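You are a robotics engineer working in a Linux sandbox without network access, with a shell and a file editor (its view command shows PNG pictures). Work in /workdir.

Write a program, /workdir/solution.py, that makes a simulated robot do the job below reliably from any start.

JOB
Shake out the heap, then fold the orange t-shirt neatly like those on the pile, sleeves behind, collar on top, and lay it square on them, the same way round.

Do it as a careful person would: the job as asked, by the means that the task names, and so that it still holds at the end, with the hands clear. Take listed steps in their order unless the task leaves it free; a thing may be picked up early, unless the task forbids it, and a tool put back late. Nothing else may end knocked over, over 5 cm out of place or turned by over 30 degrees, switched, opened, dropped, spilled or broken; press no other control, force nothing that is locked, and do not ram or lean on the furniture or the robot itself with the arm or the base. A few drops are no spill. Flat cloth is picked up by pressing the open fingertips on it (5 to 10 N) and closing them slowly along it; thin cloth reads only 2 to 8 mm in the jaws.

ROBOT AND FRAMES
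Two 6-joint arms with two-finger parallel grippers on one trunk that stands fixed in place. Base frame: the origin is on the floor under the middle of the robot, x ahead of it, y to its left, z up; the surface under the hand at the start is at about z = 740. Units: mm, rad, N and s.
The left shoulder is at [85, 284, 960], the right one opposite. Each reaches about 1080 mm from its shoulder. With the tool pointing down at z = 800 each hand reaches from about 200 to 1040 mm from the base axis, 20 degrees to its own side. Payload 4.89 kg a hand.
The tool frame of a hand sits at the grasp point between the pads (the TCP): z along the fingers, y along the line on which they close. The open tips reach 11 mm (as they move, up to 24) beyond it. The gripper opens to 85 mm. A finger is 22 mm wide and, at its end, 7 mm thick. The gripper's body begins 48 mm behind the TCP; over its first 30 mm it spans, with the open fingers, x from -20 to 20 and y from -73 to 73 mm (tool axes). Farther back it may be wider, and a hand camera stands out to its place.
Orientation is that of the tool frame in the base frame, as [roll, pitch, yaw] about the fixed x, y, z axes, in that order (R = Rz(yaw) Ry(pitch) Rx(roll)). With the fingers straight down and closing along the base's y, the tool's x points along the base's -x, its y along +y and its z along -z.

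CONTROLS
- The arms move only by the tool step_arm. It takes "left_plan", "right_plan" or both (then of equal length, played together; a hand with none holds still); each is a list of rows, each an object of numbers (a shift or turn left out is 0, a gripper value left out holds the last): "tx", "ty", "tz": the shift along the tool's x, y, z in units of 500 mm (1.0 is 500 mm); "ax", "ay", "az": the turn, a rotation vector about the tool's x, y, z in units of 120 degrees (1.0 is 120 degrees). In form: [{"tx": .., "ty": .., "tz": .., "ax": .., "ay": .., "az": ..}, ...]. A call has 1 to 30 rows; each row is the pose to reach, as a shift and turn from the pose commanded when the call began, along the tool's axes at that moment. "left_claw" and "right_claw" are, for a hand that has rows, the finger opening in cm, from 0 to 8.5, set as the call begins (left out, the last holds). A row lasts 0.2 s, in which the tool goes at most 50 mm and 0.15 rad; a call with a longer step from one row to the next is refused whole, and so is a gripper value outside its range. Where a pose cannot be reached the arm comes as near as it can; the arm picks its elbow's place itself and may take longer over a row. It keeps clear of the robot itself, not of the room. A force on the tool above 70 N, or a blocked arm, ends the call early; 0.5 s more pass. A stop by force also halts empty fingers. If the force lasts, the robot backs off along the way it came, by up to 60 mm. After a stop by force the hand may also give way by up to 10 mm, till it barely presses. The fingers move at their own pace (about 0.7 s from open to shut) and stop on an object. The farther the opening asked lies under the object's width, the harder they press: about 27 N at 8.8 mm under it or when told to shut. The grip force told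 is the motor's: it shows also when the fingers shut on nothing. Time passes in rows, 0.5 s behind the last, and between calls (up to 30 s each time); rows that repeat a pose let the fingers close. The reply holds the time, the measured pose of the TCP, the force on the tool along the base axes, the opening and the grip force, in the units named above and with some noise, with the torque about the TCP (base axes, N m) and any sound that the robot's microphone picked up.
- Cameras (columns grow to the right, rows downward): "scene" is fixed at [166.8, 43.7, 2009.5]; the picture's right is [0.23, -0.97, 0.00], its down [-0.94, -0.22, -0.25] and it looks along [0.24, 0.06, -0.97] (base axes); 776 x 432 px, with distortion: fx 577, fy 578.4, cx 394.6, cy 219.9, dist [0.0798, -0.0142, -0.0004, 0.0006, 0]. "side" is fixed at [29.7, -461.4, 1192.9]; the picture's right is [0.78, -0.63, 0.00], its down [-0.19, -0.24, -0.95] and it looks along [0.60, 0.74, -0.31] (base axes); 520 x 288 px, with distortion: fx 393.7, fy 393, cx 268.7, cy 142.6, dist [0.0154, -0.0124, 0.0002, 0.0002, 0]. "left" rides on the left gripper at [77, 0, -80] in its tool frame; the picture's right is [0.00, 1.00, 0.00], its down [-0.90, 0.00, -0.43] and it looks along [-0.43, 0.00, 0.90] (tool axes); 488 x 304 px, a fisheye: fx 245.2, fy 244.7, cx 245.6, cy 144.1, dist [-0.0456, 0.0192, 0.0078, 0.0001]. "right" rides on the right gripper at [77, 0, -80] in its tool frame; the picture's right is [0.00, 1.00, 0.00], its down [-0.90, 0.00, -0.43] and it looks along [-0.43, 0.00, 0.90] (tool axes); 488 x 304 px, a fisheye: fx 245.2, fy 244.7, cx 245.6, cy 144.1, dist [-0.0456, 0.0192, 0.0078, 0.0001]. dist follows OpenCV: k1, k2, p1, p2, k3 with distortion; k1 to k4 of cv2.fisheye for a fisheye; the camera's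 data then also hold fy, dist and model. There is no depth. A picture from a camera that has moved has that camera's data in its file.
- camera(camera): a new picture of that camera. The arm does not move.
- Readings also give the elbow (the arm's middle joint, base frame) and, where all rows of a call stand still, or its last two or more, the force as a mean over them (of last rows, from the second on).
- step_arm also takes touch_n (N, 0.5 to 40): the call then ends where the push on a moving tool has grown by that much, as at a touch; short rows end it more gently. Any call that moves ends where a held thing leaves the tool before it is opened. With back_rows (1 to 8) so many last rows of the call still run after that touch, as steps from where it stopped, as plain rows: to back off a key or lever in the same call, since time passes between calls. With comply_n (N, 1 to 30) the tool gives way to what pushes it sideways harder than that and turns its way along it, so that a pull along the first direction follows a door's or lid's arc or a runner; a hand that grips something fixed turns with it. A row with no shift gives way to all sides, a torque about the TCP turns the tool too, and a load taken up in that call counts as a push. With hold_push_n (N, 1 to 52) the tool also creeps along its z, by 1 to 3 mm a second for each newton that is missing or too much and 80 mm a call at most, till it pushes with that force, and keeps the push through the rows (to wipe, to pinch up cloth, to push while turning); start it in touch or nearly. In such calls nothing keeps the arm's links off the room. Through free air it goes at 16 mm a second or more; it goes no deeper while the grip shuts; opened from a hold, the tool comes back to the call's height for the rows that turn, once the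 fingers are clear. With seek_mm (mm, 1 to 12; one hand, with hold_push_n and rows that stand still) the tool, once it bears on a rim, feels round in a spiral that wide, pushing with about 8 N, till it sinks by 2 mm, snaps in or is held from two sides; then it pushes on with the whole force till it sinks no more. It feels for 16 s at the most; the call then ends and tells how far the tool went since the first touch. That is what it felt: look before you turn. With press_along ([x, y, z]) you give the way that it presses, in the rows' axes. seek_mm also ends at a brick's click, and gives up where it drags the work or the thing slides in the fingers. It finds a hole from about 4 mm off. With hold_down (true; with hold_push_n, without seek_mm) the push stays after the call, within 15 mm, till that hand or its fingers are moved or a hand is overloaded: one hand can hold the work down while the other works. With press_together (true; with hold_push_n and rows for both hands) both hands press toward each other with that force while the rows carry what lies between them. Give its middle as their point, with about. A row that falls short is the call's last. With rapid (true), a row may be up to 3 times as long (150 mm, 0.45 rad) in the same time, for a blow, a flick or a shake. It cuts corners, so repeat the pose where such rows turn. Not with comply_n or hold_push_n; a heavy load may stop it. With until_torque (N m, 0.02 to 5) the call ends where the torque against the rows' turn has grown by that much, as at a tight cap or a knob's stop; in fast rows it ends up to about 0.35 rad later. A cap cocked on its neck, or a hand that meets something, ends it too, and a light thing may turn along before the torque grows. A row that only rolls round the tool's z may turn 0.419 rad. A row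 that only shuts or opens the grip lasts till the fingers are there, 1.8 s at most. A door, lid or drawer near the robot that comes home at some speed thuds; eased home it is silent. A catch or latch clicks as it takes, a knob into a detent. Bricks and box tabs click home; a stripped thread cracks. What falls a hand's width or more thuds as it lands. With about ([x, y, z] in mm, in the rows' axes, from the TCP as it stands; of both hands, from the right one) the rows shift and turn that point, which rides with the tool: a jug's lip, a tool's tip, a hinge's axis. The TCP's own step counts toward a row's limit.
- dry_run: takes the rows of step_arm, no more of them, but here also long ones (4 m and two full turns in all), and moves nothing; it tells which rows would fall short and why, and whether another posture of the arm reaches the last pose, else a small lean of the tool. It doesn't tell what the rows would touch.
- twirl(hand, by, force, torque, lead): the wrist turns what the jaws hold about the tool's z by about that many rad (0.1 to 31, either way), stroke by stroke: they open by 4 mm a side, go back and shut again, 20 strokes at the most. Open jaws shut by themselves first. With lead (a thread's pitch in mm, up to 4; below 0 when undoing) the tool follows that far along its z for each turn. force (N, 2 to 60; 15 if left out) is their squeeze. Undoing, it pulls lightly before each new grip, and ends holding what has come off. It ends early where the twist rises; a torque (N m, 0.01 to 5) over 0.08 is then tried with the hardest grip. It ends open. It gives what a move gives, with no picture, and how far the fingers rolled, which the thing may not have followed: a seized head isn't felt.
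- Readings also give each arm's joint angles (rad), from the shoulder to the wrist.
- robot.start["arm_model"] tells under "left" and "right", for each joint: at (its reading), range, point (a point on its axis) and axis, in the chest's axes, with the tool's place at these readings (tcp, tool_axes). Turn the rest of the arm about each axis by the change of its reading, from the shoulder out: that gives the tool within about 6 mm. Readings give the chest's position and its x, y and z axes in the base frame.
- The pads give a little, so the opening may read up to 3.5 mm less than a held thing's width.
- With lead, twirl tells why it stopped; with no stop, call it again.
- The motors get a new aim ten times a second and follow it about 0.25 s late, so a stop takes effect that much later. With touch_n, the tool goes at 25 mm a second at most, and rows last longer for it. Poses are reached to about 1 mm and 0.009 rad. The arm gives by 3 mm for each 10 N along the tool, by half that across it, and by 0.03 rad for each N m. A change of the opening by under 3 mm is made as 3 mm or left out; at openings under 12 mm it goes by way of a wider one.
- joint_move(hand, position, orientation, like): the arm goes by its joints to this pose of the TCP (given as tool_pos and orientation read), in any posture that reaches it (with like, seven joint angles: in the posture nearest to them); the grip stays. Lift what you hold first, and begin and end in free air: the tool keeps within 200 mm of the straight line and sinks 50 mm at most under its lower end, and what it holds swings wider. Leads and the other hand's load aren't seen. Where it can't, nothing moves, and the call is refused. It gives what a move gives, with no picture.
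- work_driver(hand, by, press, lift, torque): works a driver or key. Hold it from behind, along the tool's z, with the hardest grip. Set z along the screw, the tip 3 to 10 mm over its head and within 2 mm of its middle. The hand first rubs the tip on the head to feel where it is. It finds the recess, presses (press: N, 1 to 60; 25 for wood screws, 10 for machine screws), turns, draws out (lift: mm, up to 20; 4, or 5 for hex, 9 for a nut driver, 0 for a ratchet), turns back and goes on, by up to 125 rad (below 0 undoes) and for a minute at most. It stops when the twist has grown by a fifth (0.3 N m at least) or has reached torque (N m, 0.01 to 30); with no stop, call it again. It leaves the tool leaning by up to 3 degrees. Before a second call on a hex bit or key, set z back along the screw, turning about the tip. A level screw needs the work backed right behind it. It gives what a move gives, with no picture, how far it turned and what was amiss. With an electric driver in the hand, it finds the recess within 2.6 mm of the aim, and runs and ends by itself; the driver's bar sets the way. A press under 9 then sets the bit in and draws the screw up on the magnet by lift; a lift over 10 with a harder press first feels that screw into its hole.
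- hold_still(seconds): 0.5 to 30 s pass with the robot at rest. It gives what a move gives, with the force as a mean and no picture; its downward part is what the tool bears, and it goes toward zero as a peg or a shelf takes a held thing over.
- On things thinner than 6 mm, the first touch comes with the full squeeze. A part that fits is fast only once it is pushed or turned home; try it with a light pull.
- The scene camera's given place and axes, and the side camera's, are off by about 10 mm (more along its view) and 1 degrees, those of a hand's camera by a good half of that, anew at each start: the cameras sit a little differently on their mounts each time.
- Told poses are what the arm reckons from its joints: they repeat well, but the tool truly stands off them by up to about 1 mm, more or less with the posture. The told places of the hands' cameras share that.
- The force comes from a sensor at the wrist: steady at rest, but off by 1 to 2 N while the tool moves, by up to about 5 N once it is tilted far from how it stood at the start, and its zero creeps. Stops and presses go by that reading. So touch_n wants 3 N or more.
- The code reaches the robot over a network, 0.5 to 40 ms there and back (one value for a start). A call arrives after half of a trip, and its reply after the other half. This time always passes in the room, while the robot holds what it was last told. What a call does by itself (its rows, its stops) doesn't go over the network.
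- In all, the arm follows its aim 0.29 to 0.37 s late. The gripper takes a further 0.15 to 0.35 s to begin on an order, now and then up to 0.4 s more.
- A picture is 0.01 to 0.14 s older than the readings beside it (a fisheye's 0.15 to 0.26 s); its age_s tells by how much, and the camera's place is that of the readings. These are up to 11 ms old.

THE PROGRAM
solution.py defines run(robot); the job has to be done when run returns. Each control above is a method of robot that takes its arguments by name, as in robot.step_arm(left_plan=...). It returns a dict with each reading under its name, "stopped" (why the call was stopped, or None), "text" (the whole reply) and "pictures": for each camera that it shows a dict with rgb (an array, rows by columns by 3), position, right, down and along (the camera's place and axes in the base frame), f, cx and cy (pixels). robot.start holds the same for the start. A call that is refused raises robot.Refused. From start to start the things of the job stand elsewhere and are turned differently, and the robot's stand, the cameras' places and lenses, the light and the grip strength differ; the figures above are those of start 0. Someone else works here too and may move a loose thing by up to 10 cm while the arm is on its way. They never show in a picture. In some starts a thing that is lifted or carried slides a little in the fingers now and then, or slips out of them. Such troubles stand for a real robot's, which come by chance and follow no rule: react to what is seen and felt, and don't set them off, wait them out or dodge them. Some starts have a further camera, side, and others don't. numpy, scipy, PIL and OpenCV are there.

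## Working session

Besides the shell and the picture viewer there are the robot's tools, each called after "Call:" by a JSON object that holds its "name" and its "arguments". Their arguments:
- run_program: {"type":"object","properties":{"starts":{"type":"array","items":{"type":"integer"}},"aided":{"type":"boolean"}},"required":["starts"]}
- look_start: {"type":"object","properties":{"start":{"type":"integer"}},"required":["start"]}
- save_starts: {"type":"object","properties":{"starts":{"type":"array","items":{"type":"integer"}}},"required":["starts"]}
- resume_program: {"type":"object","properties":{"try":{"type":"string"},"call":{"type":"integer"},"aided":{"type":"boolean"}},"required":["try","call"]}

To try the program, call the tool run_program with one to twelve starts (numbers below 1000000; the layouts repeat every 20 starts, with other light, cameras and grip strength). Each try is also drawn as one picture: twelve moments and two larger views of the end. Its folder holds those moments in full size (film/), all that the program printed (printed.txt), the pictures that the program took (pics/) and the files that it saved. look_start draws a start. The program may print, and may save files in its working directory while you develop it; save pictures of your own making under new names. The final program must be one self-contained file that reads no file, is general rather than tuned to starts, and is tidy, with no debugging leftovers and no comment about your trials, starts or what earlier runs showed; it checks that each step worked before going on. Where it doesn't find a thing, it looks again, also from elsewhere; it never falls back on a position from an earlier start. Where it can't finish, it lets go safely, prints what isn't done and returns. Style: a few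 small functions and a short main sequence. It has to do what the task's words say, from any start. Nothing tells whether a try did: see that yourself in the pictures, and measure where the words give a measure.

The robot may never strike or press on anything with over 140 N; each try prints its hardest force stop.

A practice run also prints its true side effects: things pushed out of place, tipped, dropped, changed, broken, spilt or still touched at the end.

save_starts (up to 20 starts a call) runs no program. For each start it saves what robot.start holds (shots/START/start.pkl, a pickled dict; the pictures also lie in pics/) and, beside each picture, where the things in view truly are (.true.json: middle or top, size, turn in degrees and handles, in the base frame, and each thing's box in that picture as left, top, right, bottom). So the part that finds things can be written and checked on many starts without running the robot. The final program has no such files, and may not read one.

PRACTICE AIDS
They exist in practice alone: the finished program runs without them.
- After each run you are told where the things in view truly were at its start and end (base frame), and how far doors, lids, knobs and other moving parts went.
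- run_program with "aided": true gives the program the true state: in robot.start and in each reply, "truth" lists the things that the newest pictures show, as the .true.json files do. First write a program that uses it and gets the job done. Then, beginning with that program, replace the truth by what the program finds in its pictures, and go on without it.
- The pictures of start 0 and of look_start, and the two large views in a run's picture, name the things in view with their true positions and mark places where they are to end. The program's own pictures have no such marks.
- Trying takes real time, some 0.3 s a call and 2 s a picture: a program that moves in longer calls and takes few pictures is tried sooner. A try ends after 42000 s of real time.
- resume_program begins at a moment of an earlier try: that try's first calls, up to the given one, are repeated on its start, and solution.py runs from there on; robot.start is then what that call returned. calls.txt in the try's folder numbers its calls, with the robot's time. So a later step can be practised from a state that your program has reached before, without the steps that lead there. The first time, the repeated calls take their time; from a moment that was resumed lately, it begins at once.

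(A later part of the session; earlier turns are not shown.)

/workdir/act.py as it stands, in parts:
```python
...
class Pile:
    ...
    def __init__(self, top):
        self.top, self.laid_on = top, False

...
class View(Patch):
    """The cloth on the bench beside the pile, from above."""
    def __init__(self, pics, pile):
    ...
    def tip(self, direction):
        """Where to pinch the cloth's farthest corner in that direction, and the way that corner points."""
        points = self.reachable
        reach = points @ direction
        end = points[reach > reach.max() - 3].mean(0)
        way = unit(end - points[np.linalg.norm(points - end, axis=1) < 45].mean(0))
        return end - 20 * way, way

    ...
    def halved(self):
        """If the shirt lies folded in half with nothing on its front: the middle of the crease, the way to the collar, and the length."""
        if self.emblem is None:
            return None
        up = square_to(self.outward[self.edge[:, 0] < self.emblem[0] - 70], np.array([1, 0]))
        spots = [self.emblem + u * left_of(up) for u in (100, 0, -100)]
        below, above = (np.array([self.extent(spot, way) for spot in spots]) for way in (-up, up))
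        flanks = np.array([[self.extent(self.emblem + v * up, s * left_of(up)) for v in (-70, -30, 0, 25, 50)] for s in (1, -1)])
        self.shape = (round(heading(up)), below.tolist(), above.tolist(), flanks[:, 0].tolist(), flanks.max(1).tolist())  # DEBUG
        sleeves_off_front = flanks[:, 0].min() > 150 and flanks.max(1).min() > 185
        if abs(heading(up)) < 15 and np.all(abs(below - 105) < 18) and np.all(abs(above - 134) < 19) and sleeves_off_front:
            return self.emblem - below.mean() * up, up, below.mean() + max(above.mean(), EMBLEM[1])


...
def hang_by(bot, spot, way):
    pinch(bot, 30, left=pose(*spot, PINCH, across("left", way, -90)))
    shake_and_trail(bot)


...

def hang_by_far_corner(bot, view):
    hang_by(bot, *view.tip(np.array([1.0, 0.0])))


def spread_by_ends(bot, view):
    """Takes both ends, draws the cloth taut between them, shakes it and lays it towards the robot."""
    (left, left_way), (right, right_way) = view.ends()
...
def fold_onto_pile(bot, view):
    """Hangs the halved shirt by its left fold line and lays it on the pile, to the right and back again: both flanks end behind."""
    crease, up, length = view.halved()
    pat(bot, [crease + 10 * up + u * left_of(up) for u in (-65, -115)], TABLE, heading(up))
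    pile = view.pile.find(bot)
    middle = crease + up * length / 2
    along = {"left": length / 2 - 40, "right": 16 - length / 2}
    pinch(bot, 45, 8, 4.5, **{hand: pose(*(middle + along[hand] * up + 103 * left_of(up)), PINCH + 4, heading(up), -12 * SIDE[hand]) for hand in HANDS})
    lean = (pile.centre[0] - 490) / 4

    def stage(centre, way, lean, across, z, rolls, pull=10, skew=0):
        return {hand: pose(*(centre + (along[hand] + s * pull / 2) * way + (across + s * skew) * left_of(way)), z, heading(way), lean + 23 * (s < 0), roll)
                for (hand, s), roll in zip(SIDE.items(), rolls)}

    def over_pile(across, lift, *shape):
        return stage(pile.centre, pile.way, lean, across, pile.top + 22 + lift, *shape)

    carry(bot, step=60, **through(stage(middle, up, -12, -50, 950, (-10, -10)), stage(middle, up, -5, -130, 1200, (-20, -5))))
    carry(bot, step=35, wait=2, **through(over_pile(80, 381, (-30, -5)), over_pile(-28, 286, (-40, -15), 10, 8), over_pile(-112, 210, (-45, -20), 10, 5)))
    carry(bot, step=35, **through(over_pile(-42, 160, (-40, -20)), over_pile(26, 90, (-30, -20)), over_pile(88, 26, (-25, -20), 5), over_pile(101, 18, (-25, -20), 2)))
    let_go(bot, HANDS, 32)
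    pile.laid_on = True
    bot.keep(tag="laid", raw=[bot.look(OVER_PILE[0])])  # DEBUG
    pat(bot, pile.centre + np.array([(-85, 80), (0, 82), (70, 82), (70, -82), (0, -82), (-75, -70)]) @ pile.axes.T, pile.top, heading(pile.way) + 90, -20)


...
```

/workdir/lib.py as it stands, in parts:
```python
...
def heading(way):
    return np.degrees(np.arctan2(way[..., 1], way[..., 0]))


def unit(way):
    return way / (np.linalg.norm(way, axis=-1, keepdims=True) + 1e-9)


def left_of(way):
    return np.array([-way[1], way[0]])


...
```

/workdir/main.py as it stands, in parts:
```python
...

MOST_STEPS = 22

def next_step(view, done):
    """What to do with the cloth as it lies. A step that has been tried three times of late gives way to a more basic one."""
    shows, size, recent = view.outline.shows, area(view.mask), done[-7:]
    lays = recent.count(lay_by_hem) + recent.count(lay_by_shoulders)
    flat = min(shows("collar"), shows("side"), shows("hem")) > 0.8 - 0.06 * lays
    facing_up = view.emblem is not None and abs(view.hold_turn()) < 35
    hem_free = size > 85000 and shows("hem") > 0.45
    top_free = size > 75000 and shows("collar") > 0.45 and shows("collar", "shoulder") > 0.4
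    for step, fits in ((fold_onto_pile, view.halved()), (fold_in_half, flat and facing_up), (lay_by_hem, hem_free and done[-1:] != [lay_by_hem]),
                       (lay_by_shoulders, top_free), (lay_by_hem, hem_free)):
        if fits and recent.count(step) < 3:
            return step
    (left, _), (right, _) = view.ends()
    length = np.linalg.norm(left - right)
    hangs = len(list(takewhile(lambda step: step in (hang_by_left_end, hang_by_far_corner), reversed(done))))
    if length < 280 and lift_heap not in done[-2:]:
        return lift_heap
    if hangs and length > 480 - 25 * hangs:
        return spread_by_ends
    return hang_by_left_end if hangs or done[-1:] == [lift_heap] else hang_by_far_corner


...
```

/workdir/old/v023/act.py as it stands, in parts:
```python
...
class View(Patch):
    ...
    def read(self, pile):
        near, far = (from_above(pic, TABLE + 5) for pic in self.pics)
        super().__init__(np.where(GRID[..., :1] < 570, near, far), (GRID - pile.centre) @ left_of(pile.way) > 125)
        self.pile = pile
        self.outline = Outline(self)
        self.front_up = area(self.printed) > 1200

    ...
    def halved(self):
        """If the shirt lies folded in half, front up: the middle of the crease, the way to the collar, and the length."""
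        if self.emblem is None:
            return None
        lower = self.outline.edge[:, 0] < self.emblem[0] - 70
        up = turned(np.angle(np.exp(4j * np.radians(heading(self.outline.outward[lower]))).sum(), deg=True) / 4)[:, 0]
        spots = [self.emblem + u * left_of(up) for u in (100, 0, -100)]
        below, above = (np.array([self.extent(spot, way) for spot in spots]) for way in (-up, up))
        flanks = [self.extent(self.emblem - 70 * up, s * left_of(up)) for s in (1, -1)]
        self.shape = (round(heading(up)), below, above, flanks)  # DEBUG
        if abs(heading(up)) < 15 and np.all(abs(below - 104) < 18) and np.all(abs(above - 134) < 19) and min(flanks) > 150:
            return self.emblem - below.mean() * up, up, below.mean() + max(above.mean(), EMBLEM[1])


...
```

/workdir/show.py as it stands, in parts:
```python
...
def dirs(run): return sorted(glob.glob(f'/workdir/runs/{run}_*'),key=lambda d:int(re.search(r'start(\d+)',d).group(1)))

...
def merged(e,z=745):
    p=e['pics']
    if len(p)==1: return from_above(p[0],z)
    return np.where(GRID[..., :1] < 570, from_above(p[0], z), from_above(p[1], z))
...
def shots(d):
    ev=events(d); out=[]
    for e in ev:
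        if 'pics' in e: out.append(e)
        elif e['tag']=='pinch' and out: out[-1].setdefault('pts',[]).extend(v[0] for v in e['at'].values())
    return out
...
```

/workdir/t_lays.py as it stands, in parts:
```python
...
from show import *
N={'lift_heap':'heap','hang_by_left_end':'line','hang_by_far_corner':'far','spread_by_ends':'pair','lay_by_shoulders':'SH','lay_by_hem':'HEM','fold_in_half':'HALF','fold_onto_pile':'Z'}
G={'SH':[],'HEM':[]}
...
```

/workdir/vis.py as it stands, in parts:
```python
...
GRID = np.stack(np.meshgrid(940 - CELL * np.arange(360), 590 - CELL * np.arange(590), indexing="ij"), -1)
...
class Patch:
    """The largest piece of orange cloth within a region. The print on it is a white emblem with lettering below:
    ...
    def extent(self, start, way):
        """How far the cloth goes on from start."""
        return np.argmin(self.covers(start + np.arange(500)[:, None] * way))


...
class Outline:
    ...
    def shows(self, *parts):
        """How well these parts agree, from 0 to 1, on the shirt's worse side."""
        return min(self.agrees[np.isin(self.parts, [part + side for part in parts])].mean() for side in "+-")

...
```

View /workdir/view/a.png

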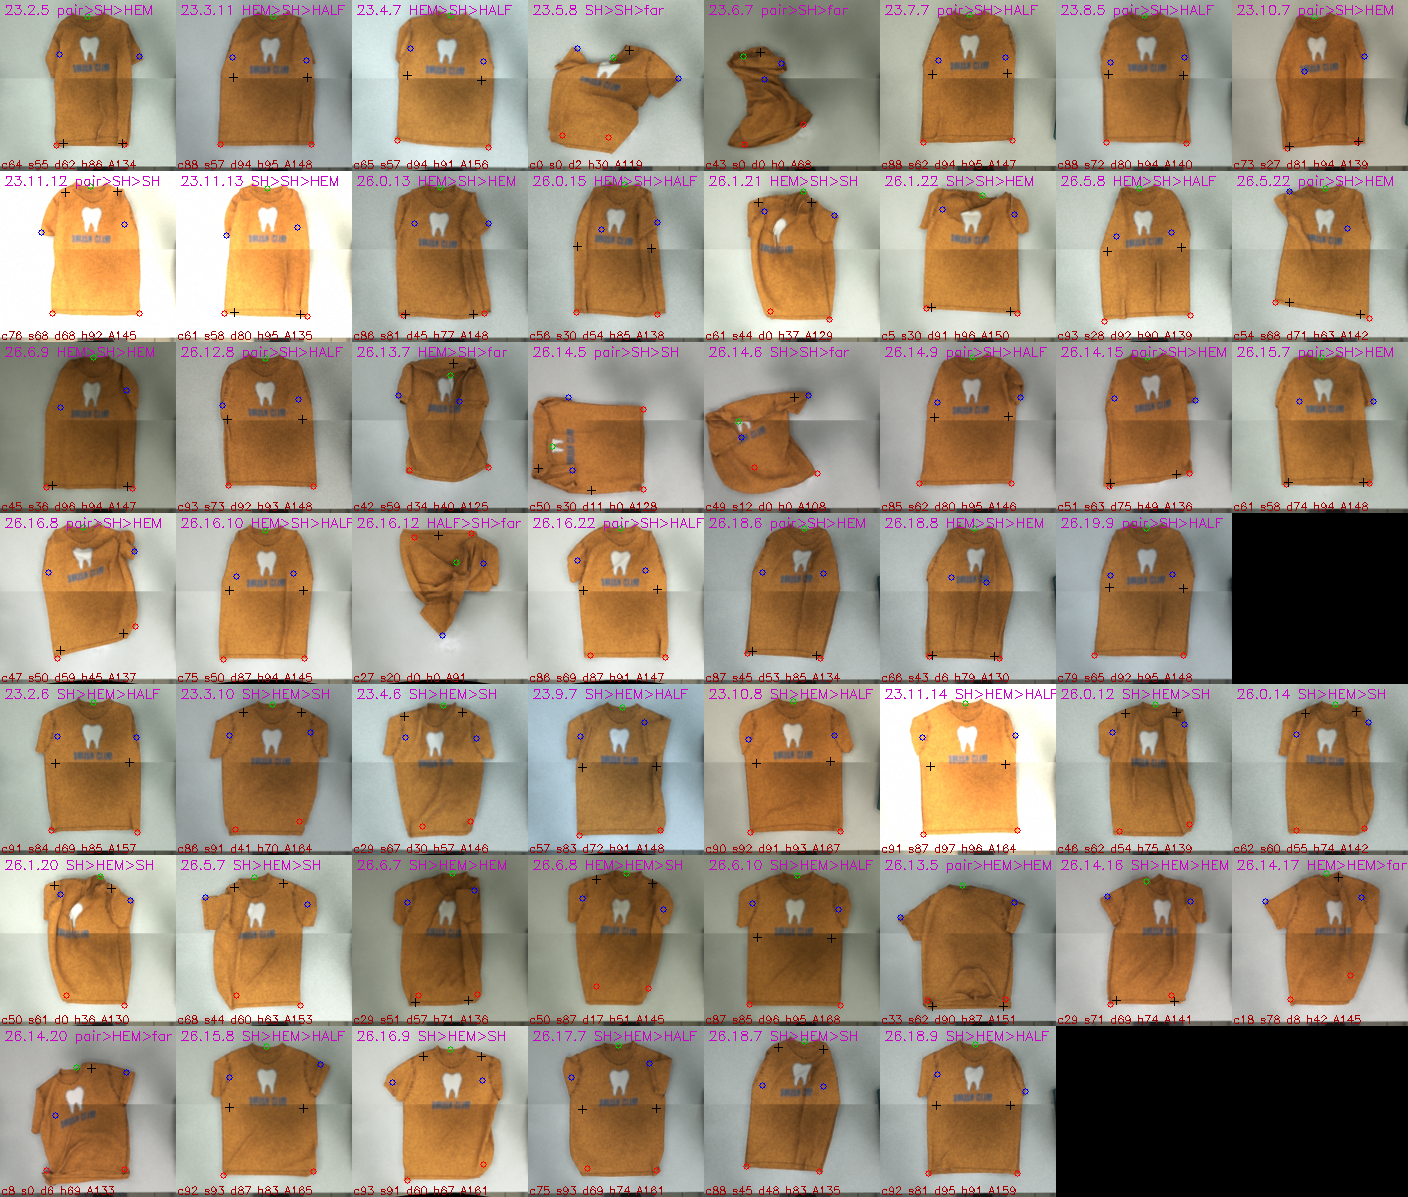

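```bash
cd /workdir && cat > t_diag.py <<'EOF'
from show import *
exec(open('/workdir/act.py').read())
ims=[]
for run in sys.argv[1:]:
    for d in dirs(run):
        S=shots(d); s=d.split('start')[1]
        for k,e in enumerate(S):
            if k and S[k-1]['tag']=='spread_by_ends' and e['tag']=='hang_by_far_corner':
                v=View.__new__(View); Patch.__init__(v,merged(e),GRID[...,1]>-215); v.reachable=v.points
                apex,_=v.tip(np.array([1.,0])); side=np.sign(v.edge[:,1].min()+v.edge[:,1].max()-2*apex[1])
                C=np.array(e['truth']['own_corners'])[:,:2]
                out=[]
                for w in (0,.5,.75,1.,1.3):
                    p,_=v.tip(unit(np.array([1,w*side]))); out.append('%4d/%3d'%(np.linalg.norm(C[2:]-p,axis=1).min(),np.linalg.norm(C[:2]-p,axis=1).min()))
                print(run,s,k+1,*out)
EOF
python t_diag.py 023 026
```

```text
023 0 5   28/169  232/190  258/209  219/238  218/239
023 0 10  137/ 18   21/360   20/360   20/361   20/362
023 0 12  141/ 19   23/366   23/367   23/368   23/369
023 1 12   74/118   46/104  260/ 35  262/ 37  264/ 38
023 3 6  250/ 22   12/376   12/377   14/378   15/380
023 5 14  326/ 58  303/ 23  303/ 23  303/ 23  302/ 22
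023 6 9   87/ 20   23/374   22/375   22/375   22/376
023 6 14  196/ 88   32/306   31/307   30/307   28/308
023 11 9  354/ 56  294/ 26  294/ 25  293/ 25  293/ 24
026 1 9  123/ 31   22/376   21/377   21/377   21/378
026 1 11   11/ 65   65/112   66/329   65/329   65/330
026 1 13  258/ 17  288/ 78   18/352   16/354   15/356
026 1 16   14/189  167/ 29  168/ 29  168/ 28  245/ 68
026 5 11  164/ 22   15/315   16/316   16/317   17/317
026 5 13  196/223  192/ 18  192/ 19  329/ 29  330/ 27
026 5 15  201/ 37   29/328   43/346   46/348   48/351
026 5 17  104/ 40   10/318   11/319   13/320   21/325
026 5 19  136/  9   17/357   16/358   15/361   15/365
026 13 10   96/ 95   57/223   65/229   84/313  113/368
026 13 13  270/ 60   29/355   32/358   32/359   33/360
026 14 22   78/ 33   30/353   29/354   29/354   28/355
026 16 4  249/ 52  221/ 85    3/282    5/283    6/285
026 16 14  242/131  221/139   18/312   20/327   52/389
026 16 16  312/ 87  142/222   84/435   85/435   86/436
026 16 19  135/ 23   13/147   68/393   69/394   71/396
026 19 5  108/ 82  187/ 19   25/347   24/348   22/349
```

```bash
cd /workdir && mkdir -p old/v026 && cp lib.py vis.py act.py e_head.py main.py old/v026/ && python - <<'EOF'
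import re
a=open('act.py').read()
def sub(s,old,new):
    assert s.count(old)==1,old
    return s.replace(old,new)
a=sub(a,'''def hang_by_far_corner(bot, view):
    hang_by(bot, *view.tip(np.array([1.0, 0.0])))
''','''def hang_by_far_corner(bot, view):
    """Takes a far corner on the side where the cloth is narrower, which is where the sleeves tend to lie."""
    apex, _ = view.tip(np.array([1.0, 0.0]))
    side = np.sign(view.edge[:, 1].min() + view.edge[:, 1].max() - 2 * apex[1])
    hang_by(bot, *view.tip(np.array([0.8, 0.6 * side])))
''')
a=sub(a,'''over_pile(80, 381, (-30, -5)), over_pile(-28, 286, (-40, -15), 10, 8), over_pile(-112, 210, (-45, -20), 10, 5)''','''over_pile(95, 381, (-30, -5)), over_pile(-13, 286, (-40, -15), 10, 11), over_pile(-100, 207, (-45, -20), 10, 8)''')
a=sub(a,'''        flanks = np.array([[self.extent(self.emblem + v * up, s * left_of(up)) for v in (-70, -30, 0, 25, 50)] for s in (1, -1)])
        self.shape = (round(heading(up)), below.tolist(), above.tolist(), flanks[:, 0].tolist(), flanks.max(1).tolist())  # DEBUG
        sleeves_off_front = flanks[:, 0].min() > 150 and flanks.max(1).min() > 185
        if abs(heading(up)) < 15 and np.all(abs(below - 105) < 18) and np.all(abs(above - 134) < 19) and sleeves_off_front:
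''','''        flanks = [self.extent(self.emblem - 70 * up, s * left_of(up)) for s in (1, -1)]
        self.shape = (round(heading(up)), below.tolist(), above.tolist(), np.array(flanks).tolist())  # DEBUG
        if abs(heading(up)) < 15 and np.all(abs(below - 105) < 18) and np.all(abs(above - 134) < 19) and min(flanks) > 150:
''')
a=sub(a,"If the shirt lies folded in half with nothing on its front: the middle","If the shirt lies well folded in half: the middle")
open('act.py','w').write(a)
m=open('main.py').read()
m=sub(m,'''    hem_free = size > 85000 and shows("hem") > 0.45
    top_free = size > 75000 and shows("collar") > 0.45 and shows("collar", "shoulder") > 0.4
''','''    spread = size > 115000 and view.emblem is not None and done[-1:] in ([lay_by_hem], [lay_by_shoulders])
    hem_free = spread or size > 85000 and shows("hem") > 0.45
    top_free = spread or size > 75000 and shows("collar") > 0.55 and shows("collar", "shoulder") > 0.5
''')
m=sub(m,"MOST_STEPS = 22","MOST_STEPS = 36")
open('main.py','w').write(m)
EOF
sh build.sh && cat dry.py | head -50; cat t_dry.py; cat t_dry2.py; cat ends.py
```

```text
"""kinematic stand-in: plays the program's rows through IK and reports reach and clearance"""
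import sys, pickle, numpy as np, kin, os
from scipy.spatial.transform import Rotation as Rot
os.chdir('/tmp')
S={}; exec(open('/workdir/solution.py').read(),S); globals().update({k:v for k,v in S.items() if not k.startswith('__')})
class Fake:
    class Refused(Exception): pass
    def __init__(s):
        s.p={h:PARK[h][:3].copy() for h in HANDS}; s.R={h:axes_of(PARK[h]) for h in HANDS}; s.w={h:85. for h in HANDS}; s.t=0; s.n=0
        s.q={h:kin.solve(h,s.p[h],s.R[h])[0] for h in HANDS}; s.start=s.reply(); s.bad=[]; s.minm=999
    def reply(s):
        r={'t':s.t,'stopped':None,'text':'','pictures':{'right':dict(position=np.zeros(3),right=[1,0,0],down=[0,1,0],along=[0,0,1]),'side':None}}
        for h in HANDS: r.update({h+'_tool_pos':s.p[h].copy(),h+'_orientation':Rot.from_matrix(s.R[h]).as_euler('xyz'),h+'_grip_width':s.w[h],h+'_ft_force':[0,0,0]})
        return r
    def camera(s,camera): return s.reply()
    def step_arm(s,**a):
        hs=[h for h in HANDS if h+'_plan' in a]; p0={h:s.p[h].copy() for h in hs}; R0=dict(s.R); s.n+=1; s.t+=.5; worst={}
        for h in hs:
            if h+'_claw' in a: s.w[h]=max(5,a[h+'_claw']*10)
        for i in range(len(a[hs[0]+'_plan'])):
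            s.t+=.2; moved=False
            for h in hs:
                r=a[h+'_plan'][i]; p=p0[h]+R0[h]@[r['tx'],r['ty'],r['tz']]*500; R=R0[h]@Rot.from_rotvec(np.radians([r['ax'],r['ay'],r['az']])*120).as_matrix()
                d,t=np.linalg.norm(p-s.p[h]),Rot.from_matrix(s.R[h].T@R).magnitude(); k=3 if a.get('rapid') else 1
                if d>50*k or t>.15*k: print('REFUSED',d,t)
                if d<.5 and t<.01: continue
                moved=True; s.p[h],s.R[h]=p,R; q,e=kin.ik(h,p,R,s.q[h]); s.q[h]=q; rg=np.array(kin.M[h]['range'])
                def flag(k,v):
                    if k not in worst or v<worst[k][0]: worst[k]=(round(v,2),h[0],np.round(p).astype(int).tolist())
                if q[3]<.35: flag('straight',q[3]-e)
                for j in (0,1,3,4,5,6):
                    m=min(q[j]-rg[j,0],rg[j,1]-q[j])
                    if m<.06 and not(j==3 and q[3]<.5): flag(f'lim{j}',m)
                for k,v in kin.clear(h,q).items():
                    if v[0]<22 and k!='table': flag(k,v[0])
            if moved:
                m=kin.mutual(s.q['left'],s.q['right']); s.minm=min(s.minm,m[0])
                if m[0]<25 and ('mutual' not in worst or m[0]<worst['mutual'][0]): worst['mutual']=(m,np.round(s.p['left']).astype(int).tolist(),np.round(s.p['right']).astype(int).tolist())
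        if worst: s.bad.append((s.n,worst))
        return s.reply()
class FPile(Pile):
    def __init__(s,top=806.):
        s.top=top; s.centre=np.array(FPile.c[:2],float); s.axes=turned(FPile.c[2]); s.way=s.axes[:,0]; s.size=np.array([230,205])
    def find(s,bot):
        bot.look(OVER_PILE[0]); return s
FPile.c=(470,-333,0); S['Pile']=FPile
def fake_view(x,y,phi,front=True,halved=False):
    """emblem at x,y, collar heading phi"""
    up=turned(phi)[:,0]; P=np.array([(u,v) for _,u,v in HALF_OUTLINE]); P=np.vstack([P,P[::-1]*(-1,1)]).astype(float)
    if halved: P=np.array([(172,0),(215,110),(172,200),(172,241),(-172,241),(-172,200),(-215,110),(-172,0)])
from dry import *
e=np.array([1.,0])
for p in ((500,150),(700,375),(400,375),(340,300),(760,-50)): trial(f'line{p}',hang_by,np.array(p,float),e)
for x,y,phi,fr in ((480,0,-45,0),(480,180,45,0)):
    trial(f'shoulders{x,y,phi,fr}',lay_by_shoulders,fake_view(x,y,phi,fr))
for x,y,phi,fr in ((480,250,90,1),(480,250,100,1),(480,250,80,1),(650,90,0,0),(440,90,180,0)):
    trial(f'hem{x,y,phi,fr}',lay_by_hem,fake_view(x,y,phi,fr))
for x,y,phi,fr in ((480,-20,-90,1),(480,240,90,1)):
    trial(f'shoulders{x,y,phi,fr}',lay_by_shoulders,fake_view(x,y,phi,fr))
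for c in ((421,-333,8),(421,-333,-8),(530,-333,8),(530,-333,-8),(530,-345,0)):
    FPile.c=c; trial(f'z{c}',fold_onto_pile,fake_view(505,90,0,1,1))
def cp(b,x,y):
    spot = pose(x, y, PINCH+(70 if abs(y+333)<100 and abs(x-470)<120 else 0), 90, 0, np.clip((y + 270) / 5, -40, 0))
    b.move(claw=40, right=shifted(spot, 130)); b.move(step=25, touch_n=4, right=spot); press_and_close(b,['right'],6); put_down(b)
for p in ((470,-333),(470,-499),(280,-400),(680,-400),(500,-170)): trial(f'clear{p}',cp,*p)
from dry import *
e=np.array([1.,0])
for c in ((421,-333,8),(421,-333,-8),(530,-333,8),(530,-333,-8),(530,-345,0)):
    FPile.c=c; trial(f'z{c}',fold_onto_pile,fake_view(505,90,0,1,1))
def cp(b,x,y):
    spot = pose(x, y, PINCH+(70 if abs(y+333)<100 and abs(x-470)<120 else 0), 90, 0, np.clip((y + 270) / 5, -40, 0))
    b.move(claw=40, right=shifted(spot, 130)); b.move(step=25, touch_n=4, right=spot); press_and_close(b,['right'],6); put_down(b)
for p in ((470,-333),(470,-499),(280,-400),(680,-400),(500,-170)): trial(f'clear{p}',cp,*p)
"""halved view and end state of each try that reached the pile"""
from stereo import *
ims=[]
only=sys.argv[2].split(',') if len(sys.argv)>2 else None
for d in dirs(sys.argv[1]):
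    if only and d.split('start')[1] not in only: continue
    ev=events(d); sh=shots(d); zs=[k for k,e in enumerate(ev) if e['tag']=='fold_onto_pile']
    for k in zs:
        nxt=[e for e in ev[k+1:] if e['tag'] in('end','fold_onto_pile')]
        if not nxt or nxt[0]['tag']!='end': continue
        e=nxt[0]; c0,w,ptop=e['pile']
        if e['truth'] and e['truth']['centre'][1]>-200: continue
        c=cell(c0).astype(int); box=(c[0]-78,c[0]+78,c[1]-72,c[1]+72)
        h,col,q=heights(e['raw'],np.arange(800,880,1.5),box)
        hm=cv2.applyColorMap(((h-805)/60*255).clip(0,255).astype(np.uint8),cv2.COLORMAP_TURBO)[...,::-1].copy()
        G=cv2.resize(GRID[box[0]:box[1],box[2]:box[3]].astype(np.float32),None,fx=2,fy=2).astype(float)
        col=cv2.remap(np.ascontiguousarray(e['raw'][0]['rgb']),project(e['raw'][0],np.dstack([G,np.full(G.shape[:2],828.)])).astype(np.float32),None,cv2.INTER_CUBIC)
        m=ndimage.binary_fill_holes(orange(col.astype(np.float32))); hm[~m]//=4
        pile=[t for t in e['things'] or [] if t['name'].startswith('folded')]
        if pile: t=max(pile,key=lambda t:t['centre'][2]); c0=np.array(t['centre'][:2]); w=turned(t['yaw']+90)[:,0]
        R=np.array([w,left_of(w)]); P=c0+np.array([[122,107.5],[122,-107.5],[-122,-107.5],[-122,107.5]])@R
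        px=((cell(P)-[box[0],box[2]])*2)[:,::-1].astype(np.int32)
        for im in (hm,col): cv2.polylines(im,[px],True,(0,0,255),1)
        L=(G[m]-c0)@R.T; s=f"{d.split('start')[1]:>4} seen far/near/left/right {L[:,0].max()-122:.0f} {-L[:,0].min()-122:.0f} {L[:,1].max()-107.5:.0f} {-L[:,1].min()-107.5:.0f} h50/95 {np.percentile(h[ndimage.binary_erosion(m,iterations=12)],[50,95]).round()-810}"
        t=e['truth']
        if t: s+=f" top {t['top_z']-810:.0f} corners {((np.array(t['corners'])[:,:2]-c0)@R.T).round().astype(int).tolist()} neck {((np.array(t['neck'])[:2]-c0)@R.T).round()} own {((np.array(t['own_corners'])[:,:2]-c0)@R.T).round().astype(int).tolist()}"
        print(s.replace(', ',' '))
        cv2.putText(col,d.split('start')[1],(4,14),0,.5,(255,0,255),1)
        v=ev[k]; em=Patch(merged(v),GRID[...,1]>-215).emblem; r,cc=cell(em).astype(int)
        half=top(v,scale=1.3,crop=(r-120,r+120,cc-125,cc+125))
        ims.append(np.hstack([cv2.resize(half,(325,312)),col,hm]))
save('view/e.png',tile(ims,2))
```

```bash
cd /workdir && python t_dry2.py 2>&1 | head -12 | cut -c1-250
```

```text
z(421, -333, 8) 53s min mutual 87
z(421, -333, -8) 53s min mutual 87
z(530, -333, 8) 54s min mutual 86
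z(530, -333, -8) 53s min mutual 85
z(530, -345, 0) 53s min mutual 86
clear(470, -333) 14s min mutual 140
clear(470, -499) 14s min mutual 140
clear(280, -400) 14s min mutual 140
     (3, {'lim3': (np.float64(-0.0), 'r', [280, -400, 767])})
clear(680, -400) 14s min mutual 140
clear(500, -170) 14s min mutual 140
```

Call:
{"name": "run_program", "arguments": {"starts": [20,21,22,23,24,25,26,27,28,29,30,31], "aided": true}}

```text
start 20: the program ran to its end; ended at 258 s after 176 calls; force stops 0; side effects: none; picture: runs/027_start20/film.png
truly, at the start (base frame, mm): orange t-shirt middle [488.0, 82.0, 772.0], its own corners (two of the hem, then the upper outer ends) [[424.0, 73.0, 741.0], [499.0, 83.0, 741.0], [592.0, 22.0, 741.0], [459.0, 3.0, 741.0]], the middle of its top edge [565.0, -9.0, 743.0], 18% lying open; folded orange t-shirt middle [469.0, -333.0, 800.0], turned -92.0 degrees; folded orange t-shirt middle [471.0, -340.0, 779.0], turned -90.0 degrees; folded orange t-shirt middle [476.0, -336.0, 758.0], turned -93.0 degrees; shirt board middle [473.0, -337.0, 744.0], turned -92.0 degrees
truly, at the end (base frame, mm): orange t-shirt middle [467.0, -329.0, 823.0], its own corners (two of the hem, then the upper outer ends) [[583.0, -294.0, 811.0], [582.0, -353.0, 812.0], [496.0, -293.0, 811.0], [467.0, -357.0, 829.0]], the middle of its top edge [584.0, -332.0, 818.0], 28% lying open; folded orange t-shirt middle [469.0, -333.0, 800.0], turned -92.0 degrees; folded orange t-shirt middle [471.0, -340.0, 779.0], turned -90.0 degrees; folded orange t-shirt middle [476.0, -336.0, 758.0], turned -93.0 degrees; shirt board middle [473.0, -337.0, 744.0], turned -92.0 degrees
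Done: the shirt lies folded on the pile.

start 21: the program ran to its end; ended at 297 s after 190 calls; force stops 0; side effects: none; picture: runs/027_start21/film.png
truly, at the start (base frame, mm): orange t-shirt middle [506.0, 56.0, 772.0], its own corners (two of the hem, then the upper outer ends) [[538.0, 0.0, 741.0], [501.0, 66.0, 741.0], [524.0, 175.0, 741.0], [590.0, 57.0, 741.0]], the middle of its top edge [562.0, 161.0, 743.0], 18% lying open; folded orange t-shirt middle [439.0, -333.0, 800.0], turned -93.0 degrees; folded orange t-shirt middle [441.0, -341.0, 779.0], turned -91.0 degrees; folded orange t-shirt middle [447.0, -337.0, 758.0], turned -94.0 degrees; shirt board middle [444.0, -337.0, 744.0], turned -93.0 degrees
truly, at the end (base frame, mm): orange t-shirt middle [430.0, -332.0, 821.0], its own corners (two of the hem, then the upper outer ends) [[530.0, -299.0, 812.0], [549.0, -369.0, 812.0], [462.0, -302.0, 811.0], [436.0, -352.0, 821.0]], the middle of its top edge [547.0, -333.0, 818.0], 29% lying open; folded orange t-shirt middle [439.0, -333.0, 800.0], turned -93.0 degrees; folded orange t-shirt middle [441.0, -341.0, 779.0], turned -91.0 degrees; folded orange t-shirt middle [447.0, -337.0, 758.0], turned -94.0 degrees; shirt board middle [444.0, -337.0, 744.0], turned -93.0 degrees
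Done: the shirt lies folded on the pile.

start 22: the program ran to its end; ended at 284 s after 182 calls; force stops 0; side effects: none; picture: runs/027_start22/film.png
truly, at the start (base frame, mm): orange t-shirt middle [523.0, 84.0, 772.0], its own corners (two of the hem, then the upper outer ends) [[558.0, 138.0, 741.0], [516.0, 75.0, 741.0], [409.0, 45.0, 741.0], [482.0, 158.0, 741.0]], the middle of its top edge [404.0, 85.0, 743.0], 18% lying open; folded orange t-shirt middle [437.0, -335.0, 800.0], turned -88.0 degrees; folded orange t-shirt middle [443.0, -339.0, 779.0], turned -87.0 degrees; folded orange t-shirt middle [446.0, -334.0, 758.0], turned -90.0 degrees; shirt board middle [441.0, -337.0, 744.0], turned -88.0 degrees
truly, at the end (base frame, mm): orange t-shirt middle [429.0, -339.0, 821.0], its own corners (two of the hem, then the upper outer ends) [[554.0, -276.0, 809.0], [529.0, -354.0, 812.0], [446.0, -324.0, 811.0], [454.0, -368.0, 824.0]], the middle of its top edge [551.0, -337.0, 817.0], 29% lying open; folded orange t-shirt middle [437.0, -334.0, 800.0], turned -88.0 degrees; folded orange t-shirt middle [443.0, -339.0, 779.0], turned -87.0 degrees; folded orange t-shirt middle [446.0, -334.0, 758.0], turned -90.0 degrees; shirt board middle [441.0, -337.0, 744.0], turned -88.0 degrees
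Done: the shirt lies folded on the pile.

start 23: the program ran to its end; ended at 480 s after 303 calls; force stops 0; side effects: none; picture: runs/027_start23/film.png
truly, at the start (base frame, mm): orange t-shirt middle [491.0, 87.0, 772.0], its own corners (two of the hem, then the upper outer ends) [[428.0, 97.0, 741.0], [502.0, 84.0, 741.0], [573.0, -1.0, 741.0], [440.0, 20.0, 741.0]], the middle of its top edge [538.0, -22.0, 743.0], 18% lying open; folded orange t-shirt middle [456.0, -334.0, 800.0], turned -85.0 degrees; folded orange t-shirt middle [462.0, -336.0, 779.0], turned -84.0 degrees; folded orange t-shirt middle [468.0, -332.0, 758.0], turned -87.0 degrees; shirt board middle [461.0, -337.0, 744.0], turned -86.0 degrees
truly, at the end (base frame, mm): orange t-shirt middle [442.0, -336.0, 822.0], its own corners (two of the hem, then the upper outer ends) [[544.0, -281.0, 819.0], [551.0, -334.0, 814.0], [456.0, -342.0, 811.0], [458.0, -361.0, 834.0]], the middle of its top edge [560.0, -323.0, 815.0], 29% lying open; folded orange t-shirt middle [456.0, -334.0, 800.0], turned -85.0 degrees; folded orange t-shirt middle [462.0, -336.0, 779.0], turned -84.0 degrees; folded orange t-shirt middle [468.0, -332.0, 758.0], turned -87.0 degrees; shirt board middle [461.0, -337.0, 744.0], turned -86.0 degrees
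Done: the shirt lies folded on the pile.

start 24: the program ran to its end; ended at 710 s after 420 calls; force stops 0; side effects: none; picture: runs/027_start24/film.png
truly, at the start (base frame, mm): orange t-shirt middle [487.0, 80.0, 772.0], its own corners (two of the hem, then the upper outer ends) [[425.0, 65.0, 741.0], [499.0, 82.0, 741.0], [597.0, 30.0, 741.0], [466.0, -1.0, 741.0]], the middle of its top edge [573.0, -3.0, 743.0], 18% lying open; folded orange t-shirt middle [458.0, -334.0, 800.0], turned -91.0 degrees; folded orange t-shirt middle [462.0, -340.0, 779.0], turned -89.0 degrees; folded orange t-shirt middle [466.0, -336.0, 758.0], turned -92.0 degrees; shirt board middle [462.0, -337.0, 744.0], turned -91.0 degrees
truly, at the end (base frame, mm): orange t-shirt middle [447.0, -339.0, 825.0], its own corners (two of the hem, then the upper outer ends) [[561.0, -305.0, 812.0], [527.0, -331.0, 812.0], [462.0, -320.0, 811.0], [483.0, -361.0, 833.0]], the middle of its top edge [568.0, -347.0, 815.0], 28% lying open; folded orange t-shirt middle [458.0, -332.0, 800.0], turned -91.0 degrees; folded orange t-shirt middle [461.0, -339.0, 779.0], turned -90.0 degrees; folded orange t-shirt middle [466.0, -335.0, 758.0], turned -93.0 degrees; shirt board middle [462.0, -337.0, 744.0], turned -91.0 degrees
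Done: the shirt lies folded on the pile.

start 25: the program ran to its end; ended at 904 s after 516 calls; force stops 0; side effects: none; picture: runs/027_start25/film.png
truly, at the start (base frame, mm): orange t-shirt middle [507.0, 68.0, 770.0], its own corners (two of the hem, then the upper outer ends) [[492.0, -11.0, 742.0], [536.0, 60.0, 744.0], [593.0, 63.0, 741.0], [422.0, 7.0, 741.0]], the middle of its top edge [524.0, 168.0, 749.0], 18% lying open; folded orange t-shirt middle [438.0, -334.0, 800.0], turned -89.0 degrees; folded orange t-shirt middle [444.0, -339.0, 779.0], turned -88.0 degrees; folded orange t-shirt middle [446.0, -335.0, 758.0], turned -90.0 degrees; shirt board middle [443.0, -337.0, 744.0], turned -89.0 degrees
truly, at the end (base frame, mm): orange t-shirt middle [425.0, -334.0, 822.0], its own corners (two of the hem, then the upper outer ends) [[556.0, -285.0, 821.0], [546.0, -374.0, 812.0], [436.0, -310.0, 811.0], [425.0, -374.0, 828.0]], the middle of its top edge [533.0, -329.0, 819.0], 28% lying open; folded orange t-shirt middle [438.0, -334.0, 800.0], turned -89.0 degrees; folded orange t-shirt middle [444.0, -339.0, 779.0], turned -88.0 degrees; folded orange t-shirt middle [446.0, -335.0, 758.0], turned -90.0 degrees; shirt board middle [443.0, -337.0, 744.0], turned -89.0 degrees
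Done: the shirt lies folded on the pile.

start 26: the program ran to its end; ended at 671 s after 397 calls; force stops 0; side effects: none; picture: runs/027_start26/film.png
truly, at the start (base frame, mm): orange t-shirt middle [500.0, 78.0, 770.0], its own corners (two of the hem, then the upper outer ends) [[438.0, 128.0, 742.0], [478.0, 56.0, 744.0], [454.0, 4.0, 741.0], [486.0, 181.0, 741.0]], the middle of its top edge [579.0, 15.0, 749.0], 18% lying open; folded orange t-shirt middle [440.0, -333.0, 800.0], turned -87.0 degrees; folded orange t-shirt middle [447.0, -337.0, 779.0], turned -86.0 degrees; folded orange t-shirt middle [451.0, -332.0, 758.0], turned -89.0 degrees; shirt board middle [445.0, -336.0, 744.0], turned -87.0 degrees
truly, at the end (base frame, mm): orange t-shirt middle [431.0, -340.0, 822.0], its own corners (two of the hem, then the upper outer ends) [[545.0, -307.0, 812.0], [541.0, -366.0, 812.0], [462.0, -342.0, 811.0], [454.0, -374.0, 829.0]], the middle of its top edge [553.0, -333.0, 823.0], 28% lying open; folded orange t-shirt middle [440.0, -331.0, 800.0], turned -87.0 degrees; folded orange t-shirt middle [447.0, -334.0, 779.0], turned -86.0 degrees; folded orange t-shirt middle [451.0, -330.0, 758.0], turned -89.0 degrees; shirt board middle [445.0, -336.0, 744.0], turned -87.0 degrees
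Done: the shirt lies folded on the pile.

start 27: the program ran to its end; ended at 364 s after 230 calls; force stops 0; side effects: none; picture: runs/027_start27/film.png
truly, at the start (base frame, mm): orange t-shirt middle [495.0, 91.0, 772.0], its own corners (two of the hem, then the upper outer ends) [[437.0, 119.0, 741.0], [505.0, 85.0, 741.0], [548.0, -17.0, 741.0], [427.0, 41.0, 741.0]], the middle of its top edge [509.0, -27.0, 743.0], 18% lying open; folded orange t-shirt middle [472.0, -333.0, 800.0], turned -97.0 degrees; folded orange t-shirt middle [473.0, -344.0, 779.0], turned -96.0 degrees; folded orange t-shirt middle [480.0, -341.0, 758.0], turned -98.0 degrees; shirt board middle [476.0, -337.0, 744.0], turned -97.0 degrees
truly, at the end (base frame, mm): orange t-shirt middle [473.0, -331.0, 821.0], its own corners (two of the hem, then the upper outer ends) [[582.0, -312.0, 812.0], [587.0, -352.0, 811.0], [525.0, -300.0, 811.0], [471.0, -364.0, 830.0]], the middle of its top edge [594.0, -338.0, 817.0], 28% lying open; folded orange t-shirt middle [472.0, -332.0, 800.0], turned -97.0 degrees; folded orange t-shirt middle [473.0, -344.0, 779.0], turned -96.0 degrees; folded orange t-shirt middle [480.0, -341.0, 758.0], turned -98.0 degrees; shirt board middle [476.0, -337.0, 744.0], turned -97.0 degrees
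Done: the shirt lies folded on the pile.

start 28: the program ran to its end; ended at 340 s after 213 calls; force stops 0; side effects: none; picture: runs/027_start28/film.png
truly, at the start (base frame, mm): orange t-shirt middle [499.0, 74.0, 770.0], its own corners (two of the hem, then the upper outer ends) [[420.0, 83.0, 742.0], [493.0, 44.0, 744.0], [500.0, -13.0, 741.0], [432.0, 154.0, 741.0]], the middle of its top edge [600.0, 64.0, 749.0], 17% lying open; folded orange t-shirt middle [421.0, -333.0, 800.0], turned -86.0 degrees; folded orange t-shirt middle [433.0, -331.0, 758.0], turned -87.0 degrees; shirt board middle [426.0, -336.0, 744.0], turned -86.0 degrees
truly, at the end (base frame, mm): orange t-shirt middle [410.0, -335.0, 821.0], its own corners (two of the hem, then the upper outer ends) [[512.0, -294.0, 812.0], [506.0, -350.0, 812.0], [446.0, -314.0, 811.0], [428.0, -368.0, 821.0]], the middle of its top edge [536.0, -320.0, 812.0], 29% lying open; folded orange t-shirt middle [421.0, -333.0, 800.0], turned -86.0 degrees; folded orange t-shirt middle [433.0, -331.0, 758.0], turned -87.0 degrees; shirt board middle [426.0, -336.0, 744.0], turned -86.0 degrees
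Done: the shirt lies folded on the pile.

start 29: the program ran to its end; ended at 702 s after 428 calls; force stops 0; side effects: none; picture: runs/027_start29/film.png
truly, at the start (base frame, mm): orange t-shirt middle [497.0, 92.0, 772.0], its own corners (two of the hem, then the upper outer ends) [[444.0, 128.0, 741.0], [506.0, 85.0, 741.0], [535.0, -22.0, 741.0], [423.0, 53.0, 741.0]], the middle of its top edge [494.0, -27.0, 743.0], 18% lying open; folded orange t-shirt middle [530.0, -332.0, 800.0], turned -86.0 degrees; folded orange t-shirt middle [537.0, -335.0, 779.0], turned -85.0 degrees; folded orange t-shirt middle [542.0, -330.0, 758.0], turned -88.0 degrees; shirt board middle [535.0, -335.0, 744.0], turned -87.0 degrees
truly, at the end (base frame, mm): orange t-shirt middle [529.0, -335.0, 821.0], its own corners (two of the hem, then the upper outer ends) [[640.0, -297.0, 812.0], [635.0, -372.0, 812.0], [557.0, -326.0, 811.0], [546.0, -363.0, 823.0]], the middle of its top edge [647.0, -317.0, 821.0], 29% lying open; folded orange t-shirt middle [530.0, -332.0, 800.0], turned -87.0 degrees; folded orange t-shirt middle [537.0, -335.0, 779.0], turned -85.0 degrees; folded orange t-shirt middle [542.0, -330.0, 758.0], turned -88.0 degrees; shirt board middle [535.0, -335.0, 744.0], turned -87.0 degrees
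Done: the shirt lies folded on the pile.

start 30: the program ran to its end; ended at 256 s after 162 calls; force stops 0; side effects: none; picture: runs/027_start30/film.png
truly, at the start (base frame, mm): orange t-shirt middle [508.0, 68.0, 770.0], its own corners (two of the hem, then the upper outer ends) [[501.0, -12.0, 742.0], [537.0, 63.0, 744.0], [594.0, 72.0, 741.0], [430.0, -2.0, 741.0]], the middle of its top edge [514.0, 169.0, 749.0], 18% lying open; folded orange t-shirt middle [520.0, -331.0, 800.0], turned -98.0 degrees; folded orange t-shirt middle [522.0, -343.0, 779.0], turned -97.0 degrees; folded orange t-shirt middle [528.0, -340.0, 758.0], turned -99.0 degrees; shirt board middle [524.0, -335.0, 744.0], turned -98.0 degrees
truly, at the end (base frame, mm): orange t-shirt middle [515.0, -324.0, 821.0], its own corners (two of the hem, then the upper outer ends) [[653.0, -278.0, 810.0], [615.0, -351.0, 811.0], [549.0, -309.0, 811.0], [504.0, -249.0, 827.0]], the middle of its top edge [633.0, -335.0, 817.0], 30% lying open; folded orange t-shirt middle [520.0, -331.0, 800.0], turned -98.0 degrees; folded orange t-shirt middle [522.0, -343.0, 779.0], turned -97.0 degrees; folded orange t-shirt middle [528.0, -340.0, 758.0], turned -99.0 degrees; shirt board middle [524.0, -335.0, 744.0], turned -98.0 degrees
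Done: the shirt lies folded on the pile.

start 31: the program ran to its end; ended at 535 s after 320 calls; force stops 0; side effects: none; picture: runs/027_start31/film.png
truly, at the start (base frame, mm): orange t-shirt middle [508.0, 81.0, 770.0], its own corners (two of the hem, then the upper outer ends) [[557.0, 145.0, 742.0], [486.0, 102.0, 744.0], [434.0, 125.0, 741.0], [612.0, 98.0, 741.0]], the middle of its top edge [448.0, 0.0, 749.0], 17% lying open; folded orange t-shirt middle [451.0, -332.0, 800.0], turned -90.0 degrees; folded orange t-shirt middle [456.0, -337.0, 779.0], turned -89.0 degrees; folded orange t-shirt middle [459.0, -333.0, 758.0], turned -91.0 degrees; shirt board middle [456.0, -335.0, 744.0], turned -90.0 degrees
truly, at the end (base frame, mm): orange t-shirt middle [438.0, -330.0, 824.0], its own corners (two of the hem, then the upper outer ends) [[571.0, -294.0, 812.0], [548.0, -335.0, 812.0], [437.0, -298.0, 811.0], [453.0, -350.0, 836.0]], the middle of its top edge [545.0, -341.0, 823.0], 27% lying open; folded orange t-shirt middle [451.0, -332.0, 800.0], turned -90.0 degrees; folded orange t-shirt middle [456.0, -337.0, 779.0], turned -89.0 degrees; folded orange t-shirt middle [459.0, -333.0, 758.0], turned -91.0 degrees; shirt board middle [456.0, -335.0, 744.0], turned -90.0 degrees
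Done: the shirt lies folded on the pile.
```

```bash
cd /workdir && python ends.py 027 && grep -h "NEAT\|CLEAR\|SETB\|SHORT" runs/027_start*/log.txt | cut -c1-200; for d in runs/027_start*; do echo -n "${d##*start}: "; grep -h VIEW $d/log.txt | awk '{print $4}' | sed 's/lift_heap/heap/;s/hang_by_left_end/line/;s/hang_by_far_corner/far/;s/spread_by_ends/pair/;s/lay_by_shoulders/SH/;s/lay_by_hem/HEM/;s/fold_in_half/HALF/;s/fold_onto_pile/Z/' | tr '\n' ' '; echo; done
```

```text
  20 seen far/near/left/right 7 -2 2 -7 h50/95 [23. 38.] top 44 corners [[-122 99] [-87 -90] [122 -88] [122 99]] neck [115.   5.] own [[113 43] [114 -16] [26 41] [-1 -24]]
  21 seen far/near/left/right 0 7 6 0 h50/95 [18. 29.] top 33 corners [[-123 102] [-115 -87] [121 -104] [103 102]] neck [108.   6.] own [[89 39] [112 -30] [21 32] [-2 -19]]
  22 seen far/near/left/right 2 5 0 7 h50/95 [23. 34.] top 34 corners [[-113 101] [-122 -97] [111 -101] [121 99]] neck [114.  -7.] own [[119 54] [91 -23] [9 10] [16 -35]]
  23 seen far/near/left/right -3 8 4 8 h50/95 [23. 38.] top 38 corners [[-128 102] [-101 -98] [90 -116] [108 99]] neck [105.   2.] own [[92 45] [95 -8] [-1 -8] [0 -27]]
  24 seen far/near/left/right -7 6 -1 2 h50/95 [23. 38.] top 43 corners [[-125 -89] [94 -110] [113 84] [-120 93]] neck [110. -13.] own [[103 29] [69 2] [4 12] [26 -29]]
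  25 seen far/near/left/right 0 9 -5 -3 h50/95 [18. 26.] top 39 corners [[-129 -64] [107 -96] [124 99] [-121 98]] neck [95.  3.] own [[119 47] [107 -42] [-2 24] [-14 -40]]
  26 seen far/near/left/right -3 9 -7 12 h50/95 [22. 32.] top 36 corners [[-123 92] [-103 -96] [78 -117] [111 88]] neck [113.  -8.] own [[106 18] [99 -40] [21 -12] [12 -44]]
  27 seen far/near/left/right 10 -0 -0 -2 h50/95 [17. 29.] top 37 corners [[-94 -77] [111 -110] [112 99] [-121 97]] neck [122.   9.] own [[107 33] [117 -6] [49 38] [3 -32]]
  28 seen far/near/left/right 1 8 2 -1 h50/95 [20. 29.] top 33 corners [[-127 103] [-112 -84] [109 -98] [105 98]] neck [116.   5.] own [[93 33] [84 -23] [26 17] [5 -35]]
  29 seen far/near/left/right 11 -5 3 11 h50/95 [28. 35.] top 31 corners [[-108 110] [-110 -95] [102 -113] [113 102]] neck [118.   9.] own [[112 29] [103 -45] [27 5] [14 -32]]
  30 seen far/near/left/right 0 -3 9 0 h50/95 [18. 30.] top 35 corners [[-113 -95] [123 -92] [117 112] [-110 102]] neck [112.  12.] own [[124 71] [97 -7] [26 26] [-27 79]]
  31 seen far/near/left/right 2 6 -5 -5 h50/95 [22. 36.] top 45 corners [[-119 102] [-128 -47] [114 -91] [123 93]] neck [94. -9.] own [[120 38] [97 -3] [-14 34] [2 -18]]
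NEAT [16.0, -11.0, -1.0, -0.0, 4756.0, 4088.0] [[16.0, 8.0], [7.0, 1.0]]
NEAT [15.0, -10.0, 0.0, 2.0, 4176.0, 3156.0] [[10.0, 13.0], [15.0, 8.0]]
NEAT [13.0, -17.0, 2.0, -1.0, 4116.0, 3212.0] [[7.0, 8.0], [13.0, 10.0]]
SETBACK the fingers caught too little cloth
SHORT [[576.0, 389.0, 812.0, 85.0, 0.0, 0.0]] t_wrist_torque: [0.01, -0.01, 0.0] right_grip_width: 28.5 right_finger_force: 0.0 right_joint angles: [0.827, 1.379, 0.0, 0.031, 1.415, 1.571, -0.654] rig
SETBACK an arm stopped short
SHORT [[480.0, -300.0, 1150.0, 0.0, 0.0, 0.0]] rque: [0.01, 0.09, 0.0] right_grip_width: 40.3 right_finger_force: 0.0 right_joint angles: [0.826, 1.349, 0.0, 0.04, 1.401, 1.566, -0.658] right_elbow: [
SETBACK the fingers caught too little cloth
SHORT [[571.0, 391.0, 812.0, 86.0, 0.0, 0.0]] _wrist_torque: [0.06, -0.07, 0.01] right_grip_width: 28.1 right_finger_force: 0.1 right_joint angles: [0.838, 1.375, 0.0, 0.042, 1.424, 1.573, -0.672] rig
SETBACK an arm stopped short
SHORT [[480.0, -300.0, 1150.0, 0.0, 0.0, 0.0]] ht_wrist_torque: [0.0, -0.03, -0.01] right_grip_width: 39.9 right_finger_force: 0.1 right_joint angles: [0.834, 1.347, 0.0, 0.045, 1.405, 1.569, -0.674] 
SETBACK the fingers caught too little cloth
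NEAT [13.0, -13.0, 0.0, 1.0, 4164.0, 2980.0] [[6.0, 12.0], [13.0, 11.0]]
SETBACK the fingers caught too little cloth
NEAT [23.0, -11.0, 1.0, 4.0, 4188.0, 3280.0] [[18.0, 8.0], [10.0, 23.0]]
CLEAR
NEAT [15.0, -24.0, -10.0, -2.0, 4444.0, 3380.0] [[4.0, 5.0], [15.0, 9.0]]
SETBACK the fingers caught too little cloth
NEAT [18.0, -21.0, -0.0, -3.0, 4216.0, 2376.0] [[10.0, 6.0], [18.0, 2.0]]
SETBACK the fingers caught too little cloth
NEAT [18.0, -21.0, 1.0, -1.0, 4328.0, 3492.0] [[7.0, 5.0], [18.0, 14.0]]
NEAT [21.0, -5.0, -1.0, -0.0, 4384.0, 3008.0] [[21.0, 6.0], [8.0, 5.0]]
NEAT [16.0, -14.0, 2.0, 0.0, 4288.0, 3492.0] [[11.0, 8.0], [16.0, 8.0]]
NEAT [25.0, 2.0, 5.0, 2.0, 4384.0, 3432.0] [[25.0, 6.0], [3.0, 25.0]]
CLEAR
NEAT [20.0, -7.0, 5.0, -1.0, 4568.0, 3540.0] [[20.0, 9.0], [1.0, 14.0]]
NEAT [16.0, -8.0, 4.0, 0.0, 4520.0, 3492.0] [[12.0, 16.0], [2.0, 7.0]]
NEAT [16.0, -25.0, -2.0, -2.0, 4364.0, 1940.0] [[9.0, 4.0], [16.0, 1.0]]
20: heap line line pair SH HALF Z 
21: heap line line line pair SH HALF Z 
22: heap line pair SH HEM HALF Z 
23: heap line line pair SH HEM SH HEM SH HEM far pair SH HALF Z 
24: heap line line line line pair SH HEM HALF Z heap line pair SH HEM SH HEM HALF Z 
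25: heap line pair far pair far line pair SH far pair far pair far pair far line pair SH far pair SH HEM SH HEM HEM HALF Z 
26: heap line line pair far line line pair far line pair SH far line pair far pair SH HEM HALF Z 
27: heap line pair SH far pair SH HEM HALF Z 
28: heap line line pair SH HEM SH HALF Z 
29: heap line pair SH far pair far pair SH HEM HALF Z heap line pair SH HEM HALF Z 
30: heap line pair SH HALF Z 
31: heap line pair far pair far line line pair far pair SH HEM SH HALF Z 
```

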